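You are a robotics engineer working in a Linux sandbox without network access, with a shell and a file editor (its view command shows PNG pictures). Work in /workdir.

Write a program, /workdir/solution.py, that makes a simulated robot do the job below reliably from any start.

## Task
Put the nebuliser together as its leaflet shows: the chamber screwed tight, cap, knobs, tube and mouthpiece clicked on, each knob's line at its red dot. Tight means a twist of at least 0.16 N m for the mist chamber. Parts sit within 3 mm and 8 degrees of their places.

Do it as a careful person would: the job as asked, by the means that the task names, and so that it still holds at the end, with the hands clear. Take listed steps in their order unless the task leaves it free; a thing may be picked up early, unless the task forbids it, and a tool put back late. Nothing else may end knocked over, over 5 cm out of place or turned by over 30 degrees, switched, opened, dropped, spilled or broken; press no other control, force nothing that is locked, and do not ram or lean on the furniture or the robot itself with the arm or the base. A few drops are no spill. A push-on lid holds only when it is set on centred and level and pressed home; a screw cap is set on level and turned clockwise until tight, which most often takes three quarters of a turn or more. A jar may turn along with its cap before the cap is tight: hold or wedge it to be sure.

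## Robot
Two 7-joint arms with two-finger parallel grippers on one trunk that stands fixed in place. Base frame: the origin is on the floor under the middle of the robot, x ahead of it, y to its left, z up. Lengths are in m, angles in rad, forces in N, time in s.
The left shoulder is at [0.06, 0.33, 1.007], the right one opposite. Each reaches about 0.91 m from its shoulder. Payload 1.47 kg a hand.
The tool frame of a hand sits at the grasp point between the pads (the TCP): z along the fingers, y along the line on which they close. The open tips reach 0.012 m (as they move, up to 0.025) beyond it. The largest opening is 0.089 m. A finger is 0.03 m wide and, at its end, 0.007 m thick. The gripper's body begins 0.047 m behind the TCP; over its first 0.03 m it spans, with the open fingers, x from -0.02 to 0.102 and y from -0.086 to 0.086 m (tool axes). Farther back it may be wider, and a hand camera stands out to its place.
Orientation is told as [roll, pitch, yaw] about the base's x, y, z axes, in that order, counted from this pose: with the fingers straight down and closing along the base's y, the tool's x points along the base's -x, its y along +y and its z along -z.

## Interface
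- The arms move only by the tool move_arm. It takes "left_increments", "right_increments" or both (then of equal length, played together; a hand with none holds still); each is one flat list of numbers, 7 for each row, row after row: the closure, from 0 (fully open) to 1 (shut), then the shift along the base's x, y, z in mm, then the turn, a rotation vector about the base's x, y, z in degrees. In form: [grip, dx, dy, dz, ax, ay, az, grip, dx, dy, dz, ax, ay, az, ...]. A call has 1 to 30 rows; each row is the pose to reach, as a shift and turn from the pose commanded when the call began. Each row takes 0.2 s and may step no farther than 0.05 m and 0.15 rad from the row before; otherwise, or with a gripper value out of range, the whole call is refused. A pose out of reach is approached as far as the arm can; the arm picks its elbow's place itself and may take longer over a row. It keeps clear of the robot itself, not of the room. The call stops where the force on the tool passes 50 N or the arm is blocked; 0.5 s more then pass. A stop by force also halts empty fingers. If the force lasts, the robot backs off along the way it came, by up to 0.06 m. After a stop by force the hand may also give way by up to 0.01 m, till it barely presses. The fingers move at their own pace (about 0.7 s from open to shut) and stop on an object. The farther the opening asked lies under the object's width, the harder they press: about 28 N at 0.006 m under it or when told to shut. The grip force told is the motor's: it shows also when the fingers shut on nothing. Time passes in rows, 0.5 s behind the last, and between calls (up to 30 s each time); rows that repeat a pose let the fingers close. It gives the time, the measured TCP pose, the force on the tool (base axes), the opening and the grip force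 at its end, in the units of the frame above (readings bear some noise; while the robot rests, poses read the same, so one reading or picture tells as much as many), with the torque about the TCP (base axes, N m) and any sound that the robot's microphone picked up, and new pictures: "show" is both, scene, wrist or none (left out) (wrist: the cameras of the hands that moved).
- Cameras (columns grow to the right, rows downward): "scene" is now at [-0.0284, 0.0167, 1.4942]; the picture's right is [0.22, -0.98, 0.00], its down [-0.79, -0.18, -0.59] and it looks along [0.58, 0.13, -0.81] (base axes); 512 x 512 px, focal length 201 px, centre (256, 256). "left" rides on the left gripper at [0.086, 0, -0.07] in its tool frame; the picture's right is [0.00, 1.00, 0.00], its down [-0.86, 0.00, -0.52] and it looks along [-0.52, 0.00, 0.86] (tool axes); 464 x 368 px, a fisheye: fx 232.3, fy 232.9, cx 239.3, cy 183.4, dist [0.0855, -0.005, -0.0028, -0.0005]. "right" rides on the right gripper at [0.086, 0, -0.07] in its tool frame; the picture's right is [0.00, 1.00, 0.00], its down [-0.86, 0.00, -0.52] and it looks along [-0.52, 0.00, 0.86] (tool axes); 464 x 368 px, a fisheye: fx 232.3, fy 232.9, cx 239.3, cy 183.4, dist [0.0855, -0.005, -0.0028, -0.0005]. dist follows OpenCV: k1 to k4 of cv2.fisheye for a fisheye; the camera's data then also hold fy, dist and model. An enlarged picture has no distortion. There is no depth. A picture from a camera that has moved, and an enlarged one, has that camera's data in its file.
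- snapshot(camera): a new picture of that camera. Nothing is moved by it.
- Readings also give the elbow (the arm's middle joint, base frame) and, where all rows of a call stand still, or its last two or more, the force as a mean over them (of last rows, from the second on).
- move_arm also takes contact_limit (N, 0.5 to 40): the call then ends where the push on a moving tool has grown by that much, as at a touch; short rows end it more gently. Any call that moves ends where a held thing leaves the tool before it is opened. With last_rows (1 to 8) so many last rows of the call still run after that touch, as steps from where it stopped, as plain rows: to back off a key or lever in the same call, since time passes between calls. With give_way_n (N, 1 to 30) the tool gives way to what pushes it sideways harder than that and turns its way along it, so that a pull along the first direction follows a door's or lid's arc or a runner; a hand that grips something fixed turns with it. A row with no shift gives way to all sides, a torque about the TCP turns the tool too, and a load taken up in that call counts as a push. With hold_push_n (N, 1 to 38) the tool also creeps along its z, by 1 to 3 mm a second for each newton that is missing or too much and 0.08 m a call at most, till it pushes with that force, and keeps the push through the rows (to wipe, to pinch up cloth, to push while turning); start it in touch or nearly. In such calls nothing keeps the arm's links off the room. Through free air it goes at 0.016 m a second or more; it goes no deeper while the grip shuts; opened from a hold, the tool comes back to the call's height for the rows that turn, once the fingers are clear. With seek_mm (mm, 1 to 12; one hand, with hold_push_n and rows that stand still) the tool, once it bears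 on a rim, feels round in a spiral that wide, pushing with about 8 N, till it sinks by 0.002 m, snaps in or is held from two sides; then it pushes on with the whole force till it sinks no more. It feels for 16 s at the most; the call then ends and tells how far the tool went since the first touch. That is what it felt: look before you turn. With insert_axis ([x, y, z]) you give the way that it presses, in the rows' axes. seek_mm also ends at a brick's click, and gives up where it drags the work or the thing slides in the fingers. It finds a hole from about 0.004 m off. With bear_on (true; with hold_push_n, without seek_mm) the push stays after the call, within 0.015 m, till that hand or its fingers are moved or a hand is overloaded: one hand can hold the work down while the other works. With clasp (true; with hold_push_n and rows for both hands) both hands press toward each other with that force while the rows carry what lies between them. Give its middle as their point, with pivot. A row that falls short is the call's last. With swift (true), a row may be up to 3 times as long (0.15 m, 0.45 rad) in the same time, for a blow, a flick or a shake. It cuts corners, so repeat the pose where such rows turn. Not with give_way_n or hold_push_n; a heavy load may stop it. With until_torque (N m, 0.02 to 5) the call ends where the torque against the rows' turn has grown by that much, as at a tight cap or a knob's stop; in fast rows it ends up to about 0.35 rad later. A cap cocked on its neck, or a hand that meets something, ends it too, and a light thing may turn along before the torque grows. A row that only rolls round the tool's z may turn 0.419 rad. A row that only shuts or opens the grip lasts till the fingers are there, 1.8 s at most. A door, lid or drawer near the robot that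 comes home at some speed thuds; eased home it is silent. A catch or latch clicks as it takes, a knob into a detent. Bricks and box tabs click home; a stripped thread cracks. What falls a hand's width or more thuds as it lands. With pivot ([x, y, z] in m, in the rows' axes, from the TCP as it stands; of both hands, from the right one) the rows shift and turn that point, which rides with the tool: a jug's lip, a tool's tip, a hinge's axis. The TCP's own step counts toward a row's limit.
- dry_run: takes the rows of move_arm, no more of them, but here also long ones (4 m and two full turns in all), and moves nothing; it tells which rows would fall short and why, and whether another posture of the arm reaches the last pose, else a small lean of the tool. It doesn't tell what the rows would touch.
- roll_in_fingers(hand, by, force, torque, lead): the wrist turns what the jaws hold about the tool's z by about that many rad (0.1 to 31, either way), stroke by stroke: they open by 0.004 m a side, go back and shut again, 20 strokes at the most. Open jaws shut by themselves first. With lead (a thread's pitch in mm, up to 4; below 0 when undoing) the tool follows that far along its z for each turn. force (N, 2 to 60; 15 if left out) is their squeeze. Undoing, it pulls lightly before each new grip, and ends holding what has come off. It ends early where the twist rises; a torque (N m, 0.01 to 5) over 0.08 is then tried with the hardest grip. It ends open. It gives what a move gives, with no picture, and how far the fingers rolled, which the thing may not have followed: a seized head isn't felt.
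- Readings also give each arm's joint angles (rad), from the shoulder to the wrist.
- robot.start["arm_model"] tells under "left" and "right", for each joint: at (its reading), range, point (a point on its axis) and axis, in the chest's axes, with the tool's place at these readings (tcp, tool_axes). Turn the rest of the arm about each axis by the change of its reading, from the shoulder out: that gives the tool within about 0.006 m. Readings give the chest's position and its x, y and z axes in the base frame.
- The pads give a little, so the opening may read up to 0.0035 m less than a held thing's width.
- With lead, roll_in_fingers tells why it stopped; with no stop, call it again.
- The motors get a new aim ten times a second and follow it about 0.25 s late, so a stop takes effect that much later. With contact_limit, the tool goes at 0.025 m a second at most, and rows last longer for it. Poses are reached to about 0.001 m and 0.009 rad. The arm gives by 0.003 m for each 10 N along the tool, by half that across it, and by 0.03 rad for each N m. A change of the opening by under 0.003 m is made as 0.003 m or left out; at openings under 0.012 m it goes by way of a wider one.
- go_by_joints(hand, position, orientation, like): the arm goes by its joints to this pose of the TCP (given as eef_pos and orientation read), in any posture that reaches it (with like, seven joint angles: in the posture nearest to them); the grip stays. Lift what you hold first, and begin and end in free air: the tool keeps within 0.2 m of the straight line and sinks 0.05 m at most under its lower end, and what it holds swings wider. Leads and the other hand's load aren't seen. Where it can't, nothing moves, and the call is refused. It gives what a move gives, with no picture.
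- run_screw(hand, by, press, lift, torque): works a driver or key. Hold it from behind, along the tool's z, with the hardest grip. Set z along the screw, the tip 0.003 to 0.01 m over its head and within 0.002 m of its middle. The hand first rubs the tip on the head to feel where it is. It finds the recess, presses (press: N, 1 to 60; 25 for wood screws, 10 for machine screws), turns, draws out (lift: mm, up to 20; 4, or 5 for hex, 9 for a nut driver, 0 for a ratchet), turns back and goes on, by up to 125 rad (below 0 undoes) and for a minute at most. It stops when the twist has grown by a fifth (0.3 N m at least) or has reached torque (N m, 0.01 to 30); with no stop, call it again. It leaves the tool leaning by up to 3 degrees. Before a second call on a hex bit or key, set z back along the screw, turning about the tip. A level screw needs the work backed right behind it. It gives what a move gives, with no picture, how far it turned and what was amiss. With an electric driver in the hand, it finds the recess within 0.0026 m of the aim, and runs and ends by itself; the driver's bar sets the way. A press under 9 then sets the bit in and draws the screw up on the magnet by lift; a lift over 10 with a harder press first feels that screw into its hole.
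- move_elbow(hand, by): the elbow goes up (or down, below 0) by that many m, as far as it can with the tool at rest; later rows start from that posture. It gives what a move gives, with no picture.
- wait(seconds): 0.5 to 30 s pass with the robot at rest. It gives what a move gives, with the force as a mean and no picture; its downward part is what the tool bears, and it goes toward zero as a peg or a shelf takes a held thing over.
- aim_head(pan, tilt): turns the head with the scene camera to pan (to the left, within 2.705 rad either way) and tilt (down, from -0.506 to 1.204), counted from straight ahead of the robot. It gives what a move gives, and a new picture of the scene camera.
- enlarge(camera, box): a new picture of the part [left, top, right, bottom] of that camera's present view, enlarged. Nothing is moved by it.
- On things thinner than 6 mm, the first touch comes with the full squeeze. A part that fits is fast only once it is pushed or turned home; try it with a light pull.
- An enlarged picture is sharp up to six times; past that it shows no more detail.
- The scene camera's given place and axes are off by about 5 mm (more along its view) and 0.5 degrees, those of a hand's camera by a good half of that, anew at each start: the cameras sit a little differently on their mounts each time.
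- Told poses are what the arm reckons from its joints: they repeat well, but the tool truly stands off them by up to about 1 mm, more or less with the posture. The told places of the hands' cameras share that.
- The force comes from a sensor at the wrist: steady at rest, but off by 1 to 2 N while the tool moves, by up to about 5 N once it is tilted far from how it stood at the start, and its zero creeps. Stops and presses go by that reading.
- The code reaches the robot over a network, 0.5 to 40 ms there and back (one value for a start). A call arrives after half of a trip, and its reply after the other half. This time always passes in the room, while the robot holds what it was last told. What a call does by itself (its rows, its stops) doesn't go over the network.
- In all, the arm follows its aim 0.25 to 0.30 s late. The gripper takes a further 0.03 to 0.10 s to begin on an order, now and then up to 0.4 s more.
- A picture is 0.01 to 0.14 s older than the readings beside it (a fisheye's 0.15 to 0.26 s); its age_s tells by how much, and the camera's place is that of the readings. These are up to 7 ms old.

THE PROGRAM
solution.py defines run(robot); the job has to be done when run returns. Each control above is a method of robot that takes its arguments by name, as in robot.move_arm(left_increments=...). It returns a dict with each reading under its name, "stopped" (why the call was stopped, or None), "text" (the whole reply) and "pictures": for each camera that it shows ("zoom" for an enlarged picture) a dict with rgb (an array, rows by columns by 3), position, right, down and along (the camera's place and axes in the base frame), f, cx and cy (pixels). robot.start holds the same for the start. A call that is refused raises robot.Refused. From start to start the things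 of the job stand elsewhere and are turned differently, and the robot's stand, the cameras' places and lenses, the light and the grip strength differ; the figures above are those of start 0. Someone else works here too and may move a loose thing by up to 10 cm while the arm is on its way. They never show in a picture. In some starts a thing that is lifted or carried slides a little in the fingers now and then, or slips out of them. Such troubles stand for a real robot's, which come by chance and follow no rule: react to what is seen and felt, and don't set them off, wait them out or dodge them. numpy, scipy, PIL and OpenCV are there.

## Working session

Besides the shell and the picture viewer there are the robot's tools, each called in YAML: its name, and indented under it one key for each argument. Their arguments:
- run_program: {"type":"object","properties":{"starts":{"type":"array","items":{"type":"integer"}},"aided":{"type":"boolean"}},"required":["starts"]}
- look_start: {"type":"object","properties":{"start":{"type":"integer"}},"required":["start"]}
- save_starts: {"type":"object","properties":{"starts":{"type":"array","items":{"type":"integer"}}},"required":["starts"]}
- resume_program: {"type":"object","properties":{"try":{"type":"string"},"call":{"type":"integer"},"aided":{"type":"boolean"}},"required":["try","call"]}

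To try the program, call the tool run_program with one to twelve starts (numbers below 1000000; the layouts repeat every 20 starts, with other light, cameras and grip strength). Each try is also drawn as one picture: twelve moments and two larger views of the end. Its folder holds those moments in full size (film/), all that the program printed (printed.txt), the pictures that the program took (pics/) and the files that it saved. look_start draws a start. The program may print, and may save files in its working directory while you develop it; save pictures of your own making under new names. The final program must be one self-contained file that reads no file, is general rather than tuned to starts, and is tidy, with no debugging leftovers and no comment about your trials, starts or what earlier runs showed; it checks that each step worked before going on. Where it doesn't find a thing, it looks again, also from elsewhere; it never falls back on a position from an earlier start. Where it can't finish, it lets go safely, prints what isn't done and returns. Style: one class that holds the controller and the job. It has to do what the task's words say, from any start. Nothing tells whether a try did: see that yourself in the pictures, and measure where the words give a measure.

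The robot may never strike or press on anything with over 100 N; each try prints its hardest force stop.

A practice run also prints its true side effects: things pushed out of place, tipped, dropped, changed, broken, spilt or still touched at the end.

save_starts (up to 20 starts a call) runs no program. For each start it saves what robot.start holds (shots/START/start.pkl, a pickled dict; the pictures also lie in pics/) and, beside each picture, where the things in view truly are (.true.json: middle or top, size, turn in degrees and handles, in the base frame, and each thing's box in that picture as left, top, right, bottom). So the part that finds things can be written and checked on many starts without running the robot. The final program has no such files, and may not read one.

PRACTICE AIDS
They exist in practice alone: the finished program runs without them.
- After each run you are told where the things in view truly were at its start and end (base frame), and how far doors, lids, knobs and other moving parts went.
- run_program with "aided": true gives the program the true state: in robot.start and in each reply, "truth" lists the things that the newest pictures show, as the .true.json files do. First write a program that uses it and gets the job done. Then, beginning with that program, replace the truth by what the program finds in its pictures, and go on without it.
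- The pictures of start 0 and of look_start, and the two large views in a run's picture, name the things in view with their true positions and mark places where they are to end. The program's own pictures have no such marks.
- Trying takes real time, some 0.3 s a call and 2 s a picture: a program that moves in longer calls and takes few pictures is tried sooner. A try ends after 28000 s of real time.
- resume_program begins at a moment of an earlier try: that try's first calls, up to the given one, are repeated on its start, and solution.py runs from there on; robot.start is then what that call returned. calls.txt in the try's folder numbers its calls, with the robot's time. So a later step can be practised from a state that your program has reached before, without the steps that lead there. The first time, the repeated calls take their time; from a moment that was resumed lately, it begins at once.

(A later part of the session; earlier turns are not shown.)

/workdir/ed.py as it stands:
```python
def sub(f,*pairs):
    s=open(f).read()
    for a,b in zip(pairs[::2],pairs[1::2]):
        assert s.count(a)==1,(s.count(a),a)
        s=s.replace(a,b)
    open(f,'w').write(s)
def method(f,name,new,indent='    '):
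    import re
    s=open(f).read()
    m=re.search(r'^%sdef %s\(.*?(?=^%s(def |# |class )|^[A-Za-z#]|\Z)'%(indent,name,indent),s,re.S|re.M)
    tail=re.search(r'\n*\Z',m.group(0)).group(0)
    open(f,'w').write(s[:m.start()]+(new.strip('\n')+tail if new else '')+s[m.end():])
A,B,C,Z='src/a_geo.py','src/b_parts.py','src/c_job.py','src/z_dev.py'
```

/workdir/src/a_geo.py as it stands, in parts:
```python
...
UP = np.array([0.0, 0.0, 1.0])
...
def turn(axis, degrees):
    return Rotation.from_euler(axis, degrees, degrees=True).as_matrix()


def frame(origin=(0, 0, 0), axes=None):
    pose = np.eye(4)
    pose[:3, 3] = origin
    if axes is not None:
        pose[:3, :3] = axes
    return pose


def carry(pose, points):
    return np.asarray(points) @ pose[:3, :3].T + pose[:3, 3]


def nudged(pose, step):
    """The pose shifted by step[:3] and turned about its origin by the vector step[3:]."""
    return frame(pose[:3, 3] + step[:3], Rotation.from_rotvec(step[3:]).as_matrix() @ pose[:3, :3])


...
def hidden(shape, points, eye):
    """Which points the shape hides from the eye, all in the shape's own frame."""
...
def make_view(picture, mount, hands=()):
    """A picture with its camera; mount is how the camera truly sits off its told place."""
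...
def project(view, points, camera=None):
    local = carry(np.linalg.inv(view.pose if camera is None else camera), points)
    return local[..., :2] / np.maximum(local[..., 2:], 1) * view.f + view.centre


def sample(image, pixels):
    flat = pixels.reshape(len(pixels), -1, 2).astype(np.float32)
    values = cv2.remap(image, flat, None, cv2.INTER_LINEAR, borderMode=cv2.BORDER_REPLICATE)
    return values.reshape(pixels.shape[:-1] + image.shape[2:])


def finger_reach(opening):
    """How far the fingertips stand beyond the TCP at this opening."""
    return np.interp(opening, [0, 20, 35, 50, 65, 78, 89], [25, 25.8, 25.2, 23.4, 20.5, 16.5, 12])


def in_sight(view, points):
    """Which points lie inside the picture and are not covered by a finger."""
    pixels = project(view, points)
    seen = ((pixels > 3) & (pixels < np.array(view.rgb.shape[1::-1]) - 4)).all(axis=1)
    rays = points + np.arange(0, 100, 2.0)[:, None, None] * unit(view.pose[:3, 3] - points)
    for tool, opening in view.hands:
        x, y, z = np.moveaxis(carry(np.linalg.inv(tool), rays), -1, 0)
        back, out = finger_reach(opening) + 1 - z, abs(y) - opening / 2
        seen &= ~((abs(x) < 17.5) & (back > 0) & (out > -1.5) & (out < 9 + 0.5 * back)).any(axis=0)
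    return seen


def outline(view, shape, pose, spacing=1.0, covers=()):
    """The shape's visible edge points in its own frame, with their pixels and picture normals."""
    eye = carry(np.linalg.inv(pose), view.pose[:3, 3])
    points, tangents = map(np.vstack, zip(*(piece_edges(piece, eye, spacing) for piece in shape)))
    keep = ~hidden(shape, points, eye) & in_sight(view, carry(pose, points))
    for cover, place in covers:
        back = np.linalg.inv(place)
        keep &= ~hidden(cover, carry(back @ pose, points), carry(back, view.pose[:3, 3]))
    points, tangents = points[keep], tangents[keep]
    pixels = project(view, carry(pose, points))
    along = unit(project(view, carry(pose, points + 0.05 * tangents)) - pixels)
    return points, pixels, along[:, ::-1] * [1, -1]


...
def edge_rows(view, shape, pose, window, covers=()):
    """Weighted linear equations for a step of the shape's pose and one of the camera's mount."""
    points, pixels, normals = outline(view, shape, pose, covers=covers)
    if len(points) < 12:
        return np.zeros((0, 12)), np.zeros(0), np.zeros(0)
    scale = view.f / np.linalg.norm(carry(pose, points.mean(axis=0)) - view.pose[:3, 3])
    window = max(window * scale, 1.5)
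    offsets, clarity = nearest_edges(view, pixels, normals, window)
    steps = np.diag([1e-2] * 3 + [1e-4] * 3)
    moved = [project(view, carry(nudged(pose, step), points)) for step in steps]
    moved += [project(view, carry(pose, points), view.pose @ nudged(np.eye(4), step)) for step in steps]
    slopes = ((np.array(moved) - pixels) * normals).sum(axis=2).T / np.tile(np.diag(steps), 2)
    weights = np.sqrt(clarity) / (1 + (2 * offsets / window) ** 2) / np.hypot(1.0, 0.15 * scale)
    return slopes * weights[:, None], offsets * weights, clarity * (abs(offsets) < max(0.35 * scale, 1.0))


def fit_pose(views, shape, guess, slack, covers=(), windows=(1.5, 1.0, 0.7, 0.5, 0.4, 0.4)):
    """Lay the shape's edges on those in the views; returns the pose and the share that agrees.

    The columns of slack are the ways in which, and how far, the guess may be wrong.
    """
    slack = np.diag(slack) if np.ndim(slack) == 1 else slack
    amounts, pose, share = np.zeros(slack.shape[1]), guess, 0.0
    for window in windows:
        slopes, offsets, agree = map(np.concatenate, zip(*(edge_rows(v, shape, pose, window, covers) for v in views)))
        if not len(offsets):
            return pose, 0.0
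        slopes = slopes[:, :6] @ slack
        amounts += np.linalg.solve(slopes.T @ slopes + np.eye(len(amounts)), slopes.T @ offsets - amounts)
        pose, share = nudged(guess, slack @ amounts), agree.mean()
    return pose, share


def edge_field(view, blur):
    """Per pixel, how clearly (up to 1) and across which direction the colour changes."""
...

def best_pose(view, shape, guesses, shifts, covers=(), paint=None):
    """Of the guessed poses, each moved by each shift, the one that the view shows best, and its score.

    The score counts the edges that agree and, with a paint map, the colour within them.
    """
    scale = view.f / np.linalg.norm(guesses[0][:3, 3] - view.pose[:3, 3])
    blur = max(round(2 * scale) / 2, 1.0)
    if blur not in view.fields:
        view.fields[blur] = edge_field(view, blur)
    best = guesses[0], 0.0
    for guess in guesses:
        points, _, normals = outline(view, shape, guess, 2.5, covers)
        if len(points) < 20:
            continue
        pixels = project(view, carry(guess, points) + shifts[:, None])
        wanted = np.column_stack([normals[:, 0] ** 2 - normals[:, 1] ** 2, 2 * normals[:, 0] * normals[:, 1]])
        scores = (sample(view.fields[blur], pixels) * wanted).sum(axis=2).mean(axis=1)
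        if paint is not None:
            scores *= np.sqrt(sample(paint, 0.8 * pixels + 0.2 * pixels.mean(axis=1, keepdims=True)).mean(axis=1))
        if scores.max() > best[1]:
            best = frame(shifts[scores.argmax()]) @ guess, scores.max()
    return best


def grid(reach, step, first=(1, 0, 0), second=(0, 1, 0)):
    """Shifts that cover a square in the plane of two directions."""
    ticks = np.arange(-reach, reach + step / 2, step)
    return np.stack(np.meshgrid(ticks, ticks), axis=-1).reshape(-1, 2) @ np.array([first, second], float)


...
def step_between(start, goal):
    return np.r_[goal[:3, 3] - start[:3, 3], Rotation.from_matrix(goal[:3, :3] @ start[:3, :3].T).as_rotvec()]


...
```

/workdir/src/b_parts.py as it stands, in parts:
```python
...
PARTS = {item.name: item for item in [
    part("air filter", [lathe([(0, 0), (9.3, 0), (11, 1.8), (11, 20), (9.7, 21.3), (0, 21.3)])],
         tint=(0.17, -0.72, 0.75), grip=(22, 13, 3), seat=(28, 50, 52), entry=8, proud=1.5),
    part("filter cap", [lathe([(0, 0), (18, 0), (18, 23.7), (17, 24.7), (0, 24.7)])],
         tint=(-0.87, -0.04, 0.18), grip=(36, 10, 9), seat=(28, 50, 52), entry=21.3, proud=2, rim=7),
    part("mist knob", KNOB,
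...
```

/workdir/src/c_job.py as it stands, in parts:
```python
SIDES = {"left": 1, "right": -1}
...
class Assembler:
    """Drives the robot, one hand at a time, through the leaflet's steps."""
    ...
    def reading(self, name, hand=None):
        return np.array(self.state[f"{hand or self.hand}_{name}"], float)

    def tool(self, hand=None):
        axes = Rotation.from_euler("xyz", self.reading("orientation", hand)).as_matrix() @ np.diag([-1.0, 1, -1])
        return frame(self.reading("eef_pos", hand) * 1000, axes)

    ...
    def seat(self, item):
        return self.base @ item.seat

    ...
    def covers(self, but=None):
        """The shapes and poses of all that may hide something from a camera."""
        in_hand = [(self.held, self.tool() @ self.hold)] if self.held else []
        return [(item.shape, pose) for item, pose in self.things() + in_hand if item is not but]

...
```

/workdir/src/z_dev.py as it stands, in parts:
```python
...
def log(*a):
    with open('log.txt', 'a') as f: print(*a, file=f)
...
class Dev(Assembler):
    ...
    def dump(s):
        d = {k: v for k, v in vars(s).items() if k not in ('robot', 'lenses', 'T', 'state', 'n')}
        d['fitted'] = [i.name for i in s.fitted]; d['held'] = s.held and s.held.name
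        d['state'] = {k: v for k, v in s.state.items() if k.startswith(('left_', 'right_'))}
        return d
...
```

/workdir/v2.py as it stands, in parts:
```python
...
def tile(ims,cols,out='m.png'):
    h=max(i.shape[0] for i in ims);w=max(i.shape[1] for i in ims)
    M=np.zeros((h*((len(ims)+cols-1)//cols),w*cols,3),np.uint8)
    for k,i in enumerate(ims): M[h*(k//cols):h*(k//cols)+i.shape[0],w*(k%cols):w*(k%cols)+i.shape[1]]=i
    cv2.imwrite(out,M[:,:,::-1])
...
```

View /workdir/m.png

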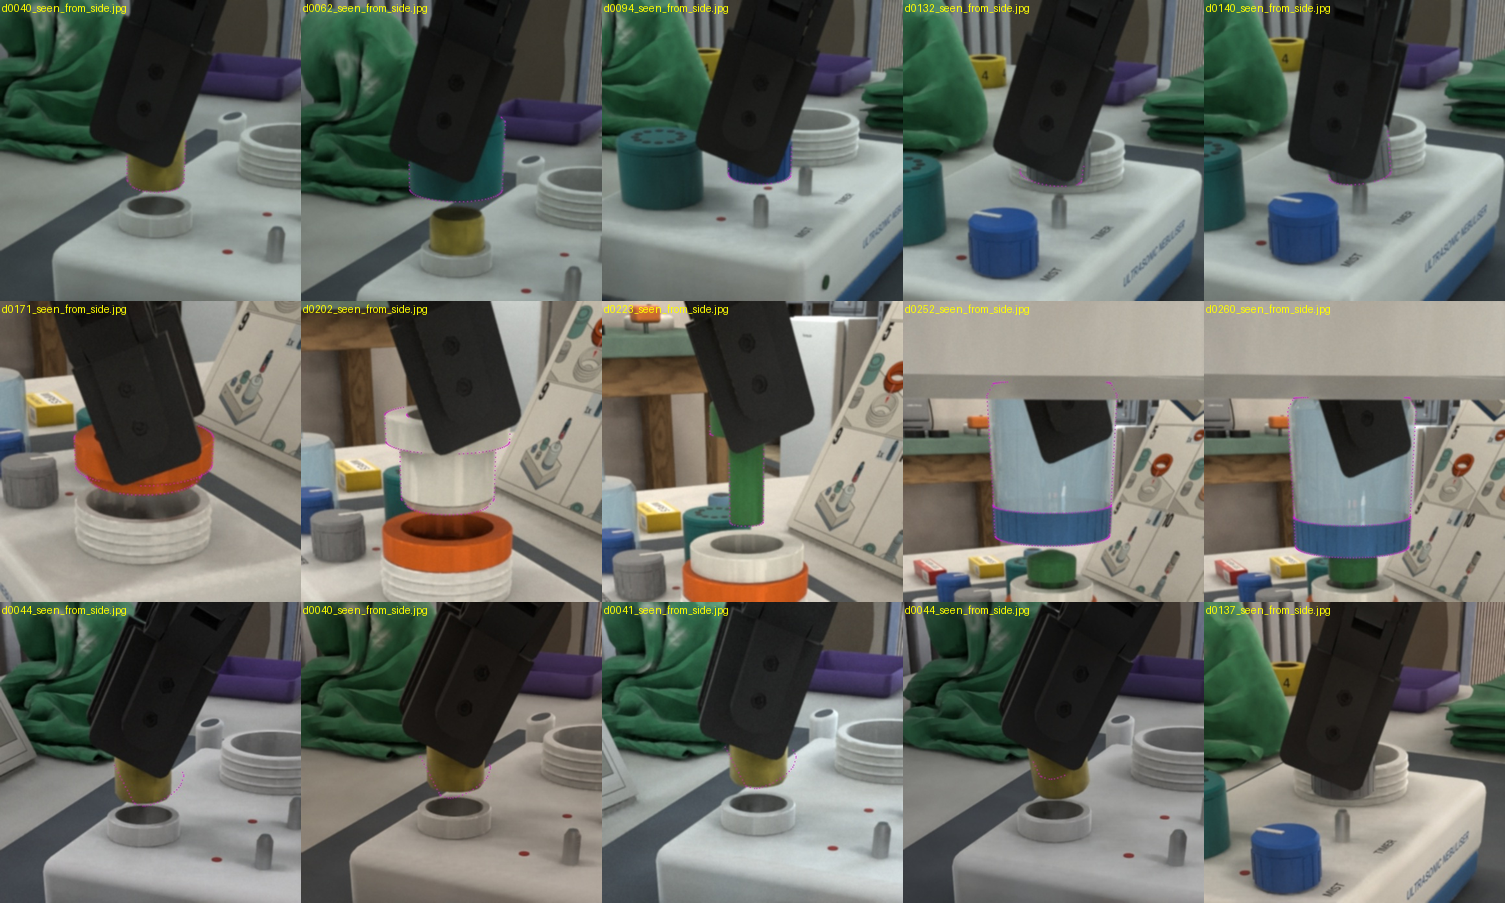

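```bash
cd /workdir && cat > held.py <<'E'
import sys,re,glob
for f in sorted(glob.glob('runs/%s*/log.txt'%sys.argv[1])):
    out=[];last=None
    for l in open(f):
        if l.startswith('====='): out.append('|'+l.split()[-4]); last=None
        m=re.match(r'\s+held (\d+) t(\S+) off \[(.*)\] tilt (\d+) yaw (\S+) seen',l)
        if m:
            o=[float(x) for x in m[3].split()]+[int(m[4])]
            if last is None: last=o if max(map(abs,o))<2.5 else [0]*4
            if max(abs(a-b) for a,b in zip(o,last))>2.1: out.append('%s:%s'%(m[1],[round(x) for x in o])); last=o
    print(f.split('/')[1],' '.join(out)[:int(sys.argv[2]) if len(sys.argv)>2 else 400])
E
python3 held.py 012; python3 - <<'E'
import re,json
l=open('/workdir/runs/012_start3/calls.txt').read().split('\n'); print([x[:900] for x in l if x.strip().startswith('37')])
E
awk '/===== mist chamber/,0' runs/012_start0/log.txt | grep -v "held\|survey\|settle\|  fit" | sed 's/  */ /g' | cut -c1-125 | grep " screw_tight l\|set_on l" | awk 'NR<9 || NR%4==0 || NR>40' ; grep -B4 TROUBLE runs/012_start0/log.txt | head -5 | cut -c1-250;  grep -B1 TROUBLE runs/012_start2/log.txt | cut -c1-250
```

```text
012_start0 |filter |cap 55:[0, 0, 5, 0] 57:[0, -1, 1, 0] |knob 87:[2, -1, 5, 0] 89:[1, -2, 1, 0] |knob 135:[2, -1, 2, 0] 138:[1, 0, 1, 3] 139:[2, -1, 2, 8] 143:[1, -1, 1, 3] |ring |cup |cup 194:[1, 0, -16, 0] 196:[1, -1, 1, 0] |baffle 215:[1, -1, -5, 1] 217:[0, 0, 0, 1] |chamber 246:[1, -1, 0, 0] 326:[0, -1, -2, 0]
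012_start1 |filter |filter |filter 69:[1, 0, 3, 1] 72:[-2, -3, 4, 1] |cap 85:[-2, -3, 8, 0] 87:[0, 0, 1, 0] 97:[0, 0, 4, 15] 98:[-1, 1, 4, 23] 101:[0, 1, 1, 22] 105:[-1, 1, 1, 9] 106:[0, 1, 0, 2] |knob 138:[1, 0, 6, 0] 140:[0, 0, 1, 0] |knob 180:[0, 1, -2, 0] 185:[-1, 1, -2, 16] 192:[0, 0, -2, 8] 193:[1, 0, -1, 11] 200:[1, 2, -2, 18] 201:[1, 1, 0, 37] 204:[0, -1, 3, 37] 207:[0, -1, 2, 47] 208:[-1, -1, 2, 65]
012_start10 |filter 41:[-1, -2, 0, 12] 46:[-3, -4, -9, 13] 48:[-3, -3, -9, 16] 49:[-3, -2, -8, 13] 51:[0, -1, -8, 6] 54:[0, -1, -8, 3] 58:[1, -1, -10, 0] 62:[2, -2, -11, 4] 66:[2, -1, -14, 8] 70:[4, 0, -11, 7]
012_start2 |filter |cap 60:[0, -1, 6, 0] 62:[0, 0, 0, 0]
012_start3 |filter 37:[8, -46, -25, 180] |filter |filter |cap 75:[1, -1, 6, 0] 77:[1, 0, 2, 0] |knob 115:[1, 0, 3, 0] 117:[1, 0, 1, 0] 124:[0, 2, -2, 0] 126:[0, 2, -2, 6] 127:[1, 2, 0, 25] 130:[6, 3, 0, 25] 132:[6, 3, 1, 29] 133:[6, 4, 4, 50] 136:[4, 0, -4, 51] 138:[5, 1, -4, 55] 140:[4, 0, -4, 58] 141:[4, 1, -4, 65]
012_start4 |filter 46:[0, 0, -3, 0] 47:[0, 0, -3, 4] 48:[1, 0, -3, 14] 54:[1, 1, -3, 28] 55:[1, 2, -2, 46] 60:[2, 3, -2, 55] 66:[2, 3, -2, 58]
012_start6 |filter 42:[0, 0, -1, 1] 45:[0, 1, -2, 15] 46:[1, 2, -1, 36] 53:[2, 1, -2, 53] 54:[2, 1, -1, 71] 60:[2, 2, -2, 77] 66:[2, 1, -3, 80]
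012_start7 |filter |cap 58:[1, -2, 5, 0] 60:[1, -1, 0, 0] |knob 97:[3, 0, 2, 0] 99:[1, -1, -1, 0] |knob 139:[0, 0, -4, 0]
012_start8 |filter 41:[2, -39, -25, 0] |filter
012_start9 |filter 43:[-1, 0, -3, 1] 45:[-1, 0, -3, 11] 46:[-1, 0, -3, 25] 53:[1, 1, -5, 38] 54:[2, 0, -2, 66] 60:[2, 0, -2, 75] 61:[2, 0, -2, 84] 64:[2, -1, 2, 84]
['37 73.0 s move_arm']
251 t370 set_on l [681. -28.4 919.6] yaw -20.4 sl 160.1 L [ 0.3 -0.1 -0.8 -0.01] w 60.5 27 
258 t379 set_on l [680.5 -28. 876.7] yaw -20.3 sl 160.1 L [ 0.3 0.2 1. -0.01] w 60.5 27 stopped in row 22 (left hand): the fo
259 t381 set_on l [680.5 -27.8 914.4] yaw -20.3 sl 160.1 L [-0.2 0.3 0. -0.02] w 60.5 26 
262 t387 set_on l [680.9 -28. 876.5] yaw -20.3 sl 160.1 L [0.2 0. 1.1 0.01] w 60.5 26 stopped in row 22 (left hand): the forc
263 t389 set_on l [680.5 -27.6 914.6] yaw -20.3 sl 160.1 L [ 0. 0. -0.1 0. ] w 60.5 26 
268 t397 set_on l [682.3 -28. 876.8] yaw -20.3 sl 160.1 L [ 0. 0.2 0.8 -0.01] w 60.5 26 stopped in row 22 (left hand): the fo
269 t400 set_on l [680.4 -27.8 914.5] yaw -20.3 sl 160.1 L [ 0. -0.2 0. 0. ] w 60.5 26 
276 t409 set_on l [679.9 -28.1 876.6] yaw -20.4 sl 160.0 L [ 0.2 -0.2 0.7 0. ] w 60.5 26 stopped in row 22 (left hand): the f
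288 t427 screw_tight l [680.4 -27.7 868.8] yaw -70.2 sl 160.3 L [-0.2 -0.1 0.6 0.03] w 72.3 0 
298 t444 screw_tight l [679.1 -25.5 868.3] yaw -70.6 sl 153.0 L [ 0.2 -0.2 -0.3 0.06] w 72.0 0 
308 t459 screw_tight l [679.8 -24.5 867.8] yaw -70.1 sl 153.1 L [-0.2 -0.2 0. 0.06] w 72.0 0 
318 t475 screw_tight l [679.2 -24.9 867.8] yaw -70.2 sl 153.0 L [ 0.2 0.1 -0.2 0.04] w 72.3 0 
324 t487 screw_tight l [679.2 -25.1 867.9] yaw -70.4 sl 153.0 L [ 0. -0.1 0.2 0.03] w 71.7 0 
330 t498 screw_tight l [679.3 -25.1 867.3] yaw -70.1 sl 152.8 L [0.3 0. 0.4 0.02] w 72.3 0 
338 t512 screw_tight l [679.3 -26.1 867.1] yaw -69.8 sl 153.0 L [ 0.1 -0.2 0.5 0.05] w 72.0 0 
344 t524 screw_tight l [679.4 -25. 865.8] yaw -70.3 sl 153.0 L [-0.3 -0.1 0.1 0.03] w 72.3 0 
345 t527 screw_tight l [676.4 -27.4 863.7] yaw 9.8 sl 153.0 L [-0.2 0.1 -0.1 -0.01] w 72.3 0 
348 t530 screw_tight l [677.8 -26.6 865. ] yaw 9.7 sl 153.0 L [-1. 1.8 0.3 0. ] w 60.2 24 
350 t535 screw_tight l [678.3 -25.4 864.1] yaw -70.1 sl 153.0 L [1.2 0.4 3.3 0.04] w 60.2 25 
352 t538 screw_tight l [679.2 -25.3 865. ] yaw -70.4 sl 152.9 L [ 0. -0.2 0.2 0.02] w 72.0 0 
353 t541 screw_tight l [677.4 -27.5 864.6] yaw 10.1 sl 153.1 L [-0.3 0.3 -0.3 -0.03] w 72.0 0 
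358 t546 screw_tight l [677.3 -26.6 864.8] yaw 10.1 sl 153.1 L [-0.5 2.1 0.6 0.03] w 60.2 25 
360 t549 screw_tight l [677.2 -26.2 864.6] yaw -6.0 sl 153.0 L [ 1.1 1.1 0.4 -0.22] w 60.2 26 stopped in row 5 (left hand): t
361 t550 screw_tight l [677.2 -26.2 864.5] yaw -7.1 sl 153.0 L [0.2 0.3 0. 0.25] w 60.2 25 
362 t551 screw_tight l [677.2 -26.1 864.5] yaw -9.2 sl 153.0 L [ 0.3 -0.8 0.1 0.32] w 60.2 25 
363 t552 screw_tight l [677.2 -26.1 864.5] yaw -10.9 sl 153.0 L [ 0. -0.8 -0.2 0.3] w 60.2 25 
364 t553 screw_tight l [677.2 -26.1 864.6] yaw -13.0 sl 153.0 L [ 0. -1.3 -0.2 0.3] w 60.2 25 
365 t554 screw_tight l [677.2 -26. 864.5] yaw -14.9 sl 153.0 L [-0.2 -1.2 -0.2 0.33] w 60.2 25 
366 t556 screw_tight l [677.1 -25.9 864.5] yaw -16.4 sl 153.0 L [-1.4 -0.9 -0.2 0.56] w 60.2 24 
367 t556 screw_tight l [677.1 -25.9 864.5] yaw -16.3 sl 153.0 L [-0.4 0. -0.2 -0.18] w 60.2 25 
   survey {'mist chamber': [690.0, 253.0, 0], 'medicine cup': [585.0, 254.0, 0], 'green baffle': [670.0, 168.0, 0], 'ribbed tube': [756.0, 172.0, 0]}
181 t277 pick/watch/travel r [ 593.3 -210.   884.2] yaw -115.2 sl 157.9 L [ 0.    0.3   0.2  -0.05] w 89.0 0  
182 t281 pick/travel l [585.6 253.8 826.6] yaw -19.7 sl 160.1 L [-0.1   0.1   0.1  -0.01] w 70.1 0  
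   fit 183 measure medicine cup 0.00 [578.36 245.87 750.45] yaw -0.3 sl 0.0 step [0. 0. 0. 0. 0. 0.] ('TRUE', [0.572, 0.161], 0.751, -4.0, 0)
!!!!! TROUBLE the medicine cup is not where it was
   fit 123 inspect filter cap 0.00 [717.92  70.34 803.76] yaw -0.4 sl 0.3 step [-0.61 -0.32  0.21  0.15 -0.31 -0.  ] ('TRUE', [0.718, 0.07], 0.803, 0.0, 0)
!!!!! TROUBLE the filter cap does not sit right
```

```bash
cd /workdir && cat > off.py <<'E'
exec(''.join(open('src/'+f).read() for f in('a_geo.py','b_parts.py','c_job.py')))
import pickle,glob,time
from v2 import tile
np.set_printoptions(precision=2,suppress=True,linewidth=190)
def load(f):
    d=pickle.load(open(f,'rb')); p=d['pic']; p['rgb']=cv2.imdecode(p['rgb'],1)
    s=Assembler.__new__(Assembler); vars(s).update(d['state']); s.fitted=[PARTS[n] for n in s.fitted]; s.held=s.held and PARTS[s.held]
    cam=min(SIDES,key=lambda h:np.linalg.norm(carry(s.tool(h),[86,0,-70])-np.array(p['position'])*1000))
    s.view=make_view(p,s.mounts[cam],[(s.tool(),s.reading('grip_width')*1000)]); s.who=d['who']; s.T=d['T']; s.cam=cam; s.f=f; s.pic=p
    return s
def true(s,n):
    t=s.T[n]; return frame([t['centre'][0]*1000,t['centre'][1]*1000,t['foot_top_z'][0]*1000],turn('z',t['yaw']+90))
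def draw(v,items,size=300,covers=()):
    im=cv2.resize(v.rgb.astype(np.uint8),None,fx=2,fy=2)
    for S,pose in items:
        for u in outline(v,S,pose,1.5,covers)[1]: cv2.circle(im,tuple(np.rint((u*2+.5)*8).astype(int)),14,(255,0,255),-1,cv2.LINE_AA,3)
    return cv2.resize(im,(size,size),interpolation=cv2.INTER_AREA)
E
python3 - <<'E'
from off import *
ims=[]
for f in sorted(glob.glob('runs/012_start0/v*.pkl')):
    s=load(f)
    if 'seen_in_hand' in s.who and int(f[-8:-4]) in (41,63,95,133,172,203,224,253) : ims.append(draw(s.view,[(s.held.shape,s.tool()@s.hold)],370))
    if 'side' in s.who and int(f[-8:-4]) in (202,223,260): ims.append(cv2.resize(s.pic['rgb'],(370,370),interpolation=cv2.INTER_AREA))
s=load('runs/012_start2/v0123.pkl'); ims.append(draw(s.view,[(PARTS['filter cap'].shape,s.seat(PARTS['filter cap']))],370))
tile(ims,4)
E
tail -n 22 runs/012_start2/log.txt | cut -c1-140 | grep -v bear
```

```text
105 t152 set_on/settle r [714.9  68.9 864.1] yaw 20.0 sl 153.1 L [-0.3   0.1  -0.2  -0.02] w 35.5 28  
      held 105 t151.7 off [-0.6  0.1 -0.4] tilt 0 yaw 0.0 seen
106 t155 set_on r [714.4  68.9 840.8] yaw 20.2 sl 153.3 L [ 0.1  -0.2   0.6   0.01] w 35.5 27 stopped in row 14 (right hand): the force on t
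      held 106 t155.0 off [-0.1  0.3 -0.1] tilt 1 yaw 0.0 seen
107 t156 release r [714.4  69.  840.8] yaw 20.2 sl 153.3 L [ 0.1  -0.1   0.3   0.02] w 47.5 0  
108 t158 release r [714.1  69.2 885.2] yaw 20.2 sl 153.1 L [ 0.1  0.1  0.1 -0. ] w 47.5 0  
109 t160 press_home r [721.2  70.9 866.8] yaw 20.4 sl 154.8 L [ 0.   0.   0.3 -0. ] w 7.2 0  
110 t161 press_home/settle r [721.2  70.7 866. ] yaw 20.4 sl 154.8 L [ 0.1  0.   0.4 -0. ] w 7.2 0  
111 t162 press_home/settle r [720.3  72.1 866.2] yaw 20.4 sl 154.8 L [0.2  0.   0.2  0.01] w 7.2 0  
112 t163 press_home/settle r [721.3  71.  866.2] yaw 20.4 sl 154.8 L [0.1  0.   0.4  0.02] w 7.2 0  
113 t164 press_home/settle r [720.4  71.  866.3] yaw 20.4 sl 154.8 L [ 0.   -0.1   0.3   0.01] w 7.2 0  
114 t166 press_home r [721.   71.7 858.6] yaw 20.2 sl 155.0 L [0.1 0.  0.8 0. ] w 7.2 0 stopped in row 7 (right hand): the force on the tool
122 t177 press_home r [721.   71.9 886.7] yaw 20.4 sl 155.0 L [ 0.3  0.  -0.1  0. ] w 7.2 0  {'stops so far': 1}
   fit 123 inspect filter cap 0.00 [717.92  70.34 803.76] yaw -0.4 sl 0.3 step [-0.61 -0.32  0.21  0.15 -0.31 -0.  ] ('TRUE', [0.718, 0.07],
!!!!! TROUBLE the filter cap does not sit right
```

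View /workdir/m.png

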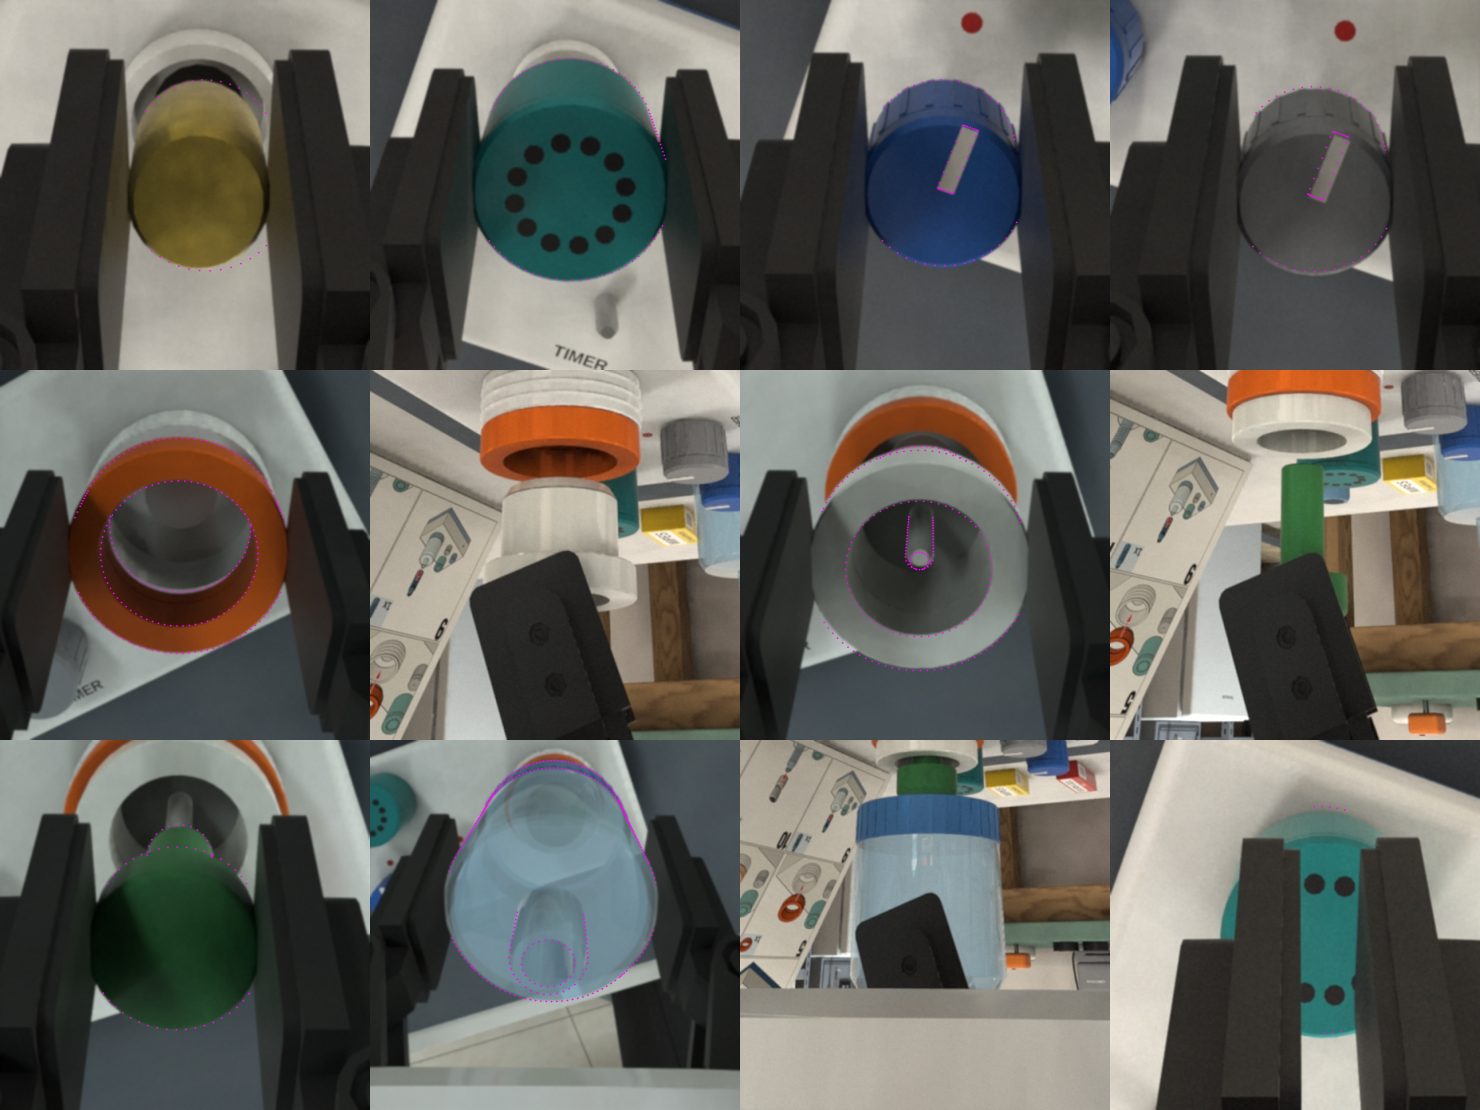

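```bash
cd /workdir && python3 - <<'E'
from ed import *
method(A,'make_view','''
def make_view(picture, mount, tool=None, opening=0):
    """A picture with its camera, and with the place that a hand's fingers take up in it.

    mount is how the camera truly sits off its told place.
    """
    axes = np.column_stack([picture["right"], picture["down"], picture["along"]])
    told = frame(np.asarray(picture["position"]) * 1000, Rotation.from_matrix(axes).as_matrix())
    rgb = np.asarray(picture["rgb"], np.float32)
    view = SimpleNamespace(rgb=cv2.GaussianBlur(rgb, (0, 0), 0.8), told=told, pose=told @ mount, f=picture["f"],
                           centre=np.array([picture["cx"], picture["cy"]]) - 0.5,
                           open=np.zeros(rgb.shape[:2], np.float32), fields={})
    view.open[4:-4, 4:-4] = 1
    for side in (-1, 1) if tool is not None else ():
        finger = [(x, side * (opening / 2 + out), finger_reach(opening) - back)
                  for x in (-17.5, 17.5) for back in (-2, 55) for out in (-1, 10 + 0.5 * back)]
        cv2.fillConvexPoly(view.open, cv2.convexHull(project(view, carry(tool, finger)).astype(np.int32)), 0)
    return view
''','')
method(A,'in_sight','','')
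sub(A,"keep = ~hidden(shape, points, eye) & in_sight(view, carry(pose, points))","keep = ~hidden(shape, points, eye)",
"""    points, pixels, normals = outline(view, shape, pose, covers=covers)
    if len(points) < 12:
        return np.zeros((0, 12)), np.zeros(0), np.zeros(0)
""","""    points, pixels, normals = outline(view, shape, pose, covers=covers)
    seen = sample(view.open, pixels) > 0.5 if len(points) else []
    if sum(seen) < 12:
        return np.zeros((0, 6)), np.zeros(0), np.zeros(0)
    points, pixels, normals = points[seen], pixels[seen], normals[seen]
""",
"""    moved += [project(view, carry(pose, points), view.pose @ nudged(np.eye(4), step)) for step in steps]
""","","np.tile(np.diag(steps), 2)","np.diag(steps)","step of the shape's pose and one of the camera's mount.","step of the shape's pose, and how well each edge point agrees.",
"slopes[:, :6] @ slack","slopes @ slack")
method(A,'best_pose','''
def match(view, shape, pose, shifts, covers=(), paint=None):
    """For each shift of the pose, how well the view shows the shape's edges and the paint within them."""
    scale = view.f / np.linalg.norm(pose[:3, 3] - view.pose[:3, 3])
    blur = max(round(1.4 * scale) / 2, 1.0)
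    if blur not in view.fields:
        view.fields[blur] = np.dstack([edge_field(view, blur) * view.open[..., None], view.open])
    points, _, normals = outline(view, shape, pose, 2.0, covers)
    if len(points) < 12:
        return np.zeros(len(shifts))
    pixels = project(view, carry(pose, points) + shifts[:, None])
    wanted = np.column_stack([normals[:, 0] ** 2 - normals[:, 1] ** 2, 2 * normals[:, 0] * normals[:, 1]])
    found = sample(view.fields[blur], pixels)
    scores = (found[..., :2] * wanted).sum(axis=(1, 2)) / np.maximum(found[..., 2].sum(axis=1), len(points) / 2)
    if paint is not None:
        scores *= np.sqrt(sample(paint, 0.8 * pixels + 0.2 * pixels.mean(axis=1, keepdims=True)).mean(axis=1))
    return scores


def best_pose(view, shape, guesses, shifts, covers=(), paint=None):
    """Of the guessed poses, each moved by each shift, the one that the view shows best, and its score."""
    scores = np.array([match(view, shape, guess, shifts, covers, paint) for guess in guesses])
    guess, shift = np.unravel_index(scores.argmax(), scores.shape)
    return frame(shifts[shift]) @ guesses[guess], scores.max()
''','')
sub('off.py',"[(s.tool(),s.reading('grip_width')*1000)]","s.tool(),s.reading('grip_width')*1000")
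E
cat > r1.py <<'E'
# refine the profiles on undisturbed views
from off import *
import sys,json
from scipy.optimize import minimize
V={n:[] for n in PARTS}
for d in sorted(glob.glob('runs/01[12]_start*')):
    seen=set()
    for f in sorted(glob.glob(d+'/v*.pkl')):
        r=pickle.load(open(f,'rb')); who=r['who']; n=r['state']['held']
        if not n or (n,who) in seen or not('seen_' in who) or r['T'][n]['tilt']>1: continue
        seen.add((n,who)); V[n].append(f)
json.dump(V,open('views.json','w')); print({n:len(v) for n,v in V.items()})
ims=[]
for n in ['air filter','filter cap','mist knob','cup holder ring','medicine cup','green baffle','mist chamber']:
    for f in V[n]:
        s=load(f)
        if 'side' in s.who:
            P=PARTS[n]; t=s.tool(); pose,sc=best_pose(s.view,P.shape,[t@s.hold],grid(2.5,.25,t[:3,0],t[:3,2])); print(n,sc,step_between(t@s.hold,pose))
            v=s.view; c=project(v,carry(pose,[0,0,P.height/2])); w=int((max(P.radius,P.height/2)+6)*v.f/np.linalg.norm(pose[:3,3]-v.pose[:3,3]))
            im=draw(v,[(P.shape,pose)],len(v.rgb)*2); ims.append(cv2.resize(cv2.getRectSubPix(im,(4*w,4*w),tuple(c*2)),(380,380),interpolation=cv2.INTER_AREA)[::-1,::-1]); break
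s=load('runs/012_start0/v0252.pkl'); P=PARTS['green baffle']; v=s.view; pose,sc=best_pose(v,P.shape,[s.seat(P)],grid(2.5,.25,(1,0,0),UP),s.covers(P)); print(step_between(s.seat(P),pose))
ims.append(cv2.resize(cv2.getRectSubPix(draw(v,[(P.shape,pose)],len(v.rgb)*2),(300,300),tuple(2*project(v,carry(pose,[0,0,40])))),(380,380))[::-1,::-1])
tile(ims,4)
E
python3 r1.py;  grep -n "stops so far" runs/012_start2/log.txt | head -1 | cut -c1-400;  grep "set_on r.*stopped" runs/012_start2/log.txt | cut -c1-120
```

```text
{'air filter': 32, 'filter cap': 19, 'mist knob': 16, 'timer knob': 13, 'cup holder ring': 7, 'medicine cup': 7, 'green baffle': 5, 'mist chamber': 3, 'ribbed tube': 0, 'mouthpiece': 0}
air filter 0.7032441085280732 [ 0.08  0.03 -0.23  0.    0.    0.  ]
filter cap 0.5590618179582973 [0.36 0.13 0.4  0.   0.   0.  ]
mist knob 0.4139041155705202 [0.29 0.1  0.64 0.   0.   0.  ]
cup holder ring 0.5178361234833952 [ 1.63 -0.94  0.68  0.    0.    0.  ]
medicine cup 0.5266414601193976 [ 2.37 -0.86  0.39  0.    0.    0.  ]
green baffle 0.4985034799505067 [ 1.85 -0.67  0.45  0.    0.    0.  ]
mist chamber 0.5780417816678087 [ 2.36 -0.88  0.38  0.    0.    0.  ]
[2.5  0.   0.25 0.   0.   0.  ]
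183:121 t176 press_home/bear r [721.   72.  857.1] yaw 20.0 sl 156.0 L [ 0.4  -0.1   0.9  -0.01] w 7.2 0 stopped in row 4 (right hand): the arm was blocked (hand on something outside); the commanded pose is now the measured one {'heard': 'snap', 'stops so far': 1}
46 t84 set_on r [715.2  68.1 843.4] yaw 20.3 sl 153.1 L [-0.1  0.1  0.4  0. ] w 19.9 2 stopped in row 7 (right hand): th
71 t116 set_on r [715.3  70.2 847.5] yaw 20.0 sl 153.1 L [ 0.1   0.2   0.4  -0.01] w 35.5 27 stopped in row 11 (right ha
79 t125 set_on r [715.1  69.6 847.4] yaw 20.2 sl 153.1 L [0.7  0.   0.7  0.02] w 35.5 27 stopped in row 12 (right hand):
87 t133 set_on r [716.   70.  847.4] yaw 19.9 sl 153.0 L [ 0.2   0.3   1.   -0.01] w 35.5 27 stopped in row 12 (right ha
93 t140 set_on r [714.6  70.2 847.3] yaw 20.2 sl 153.2 L [ 0.   -0.2   0.8   0.02] w 35.5 27 stopped in row 12 (right ha
101 t149 set_on r [715.1  70.1 847.4] yaw 20.0 sl 153.1 L [-0.3 -0.1  0.6  0. ] w 35.5 28 stopped in row 12 (right hand)
106 t155 set_on r [714.4  68.9 840.8] yaw 20.2 sl 153.3 L [ 0.1  -0.2   0.6   0.01] w 35.5 27 stopped in row 14 (right h
```

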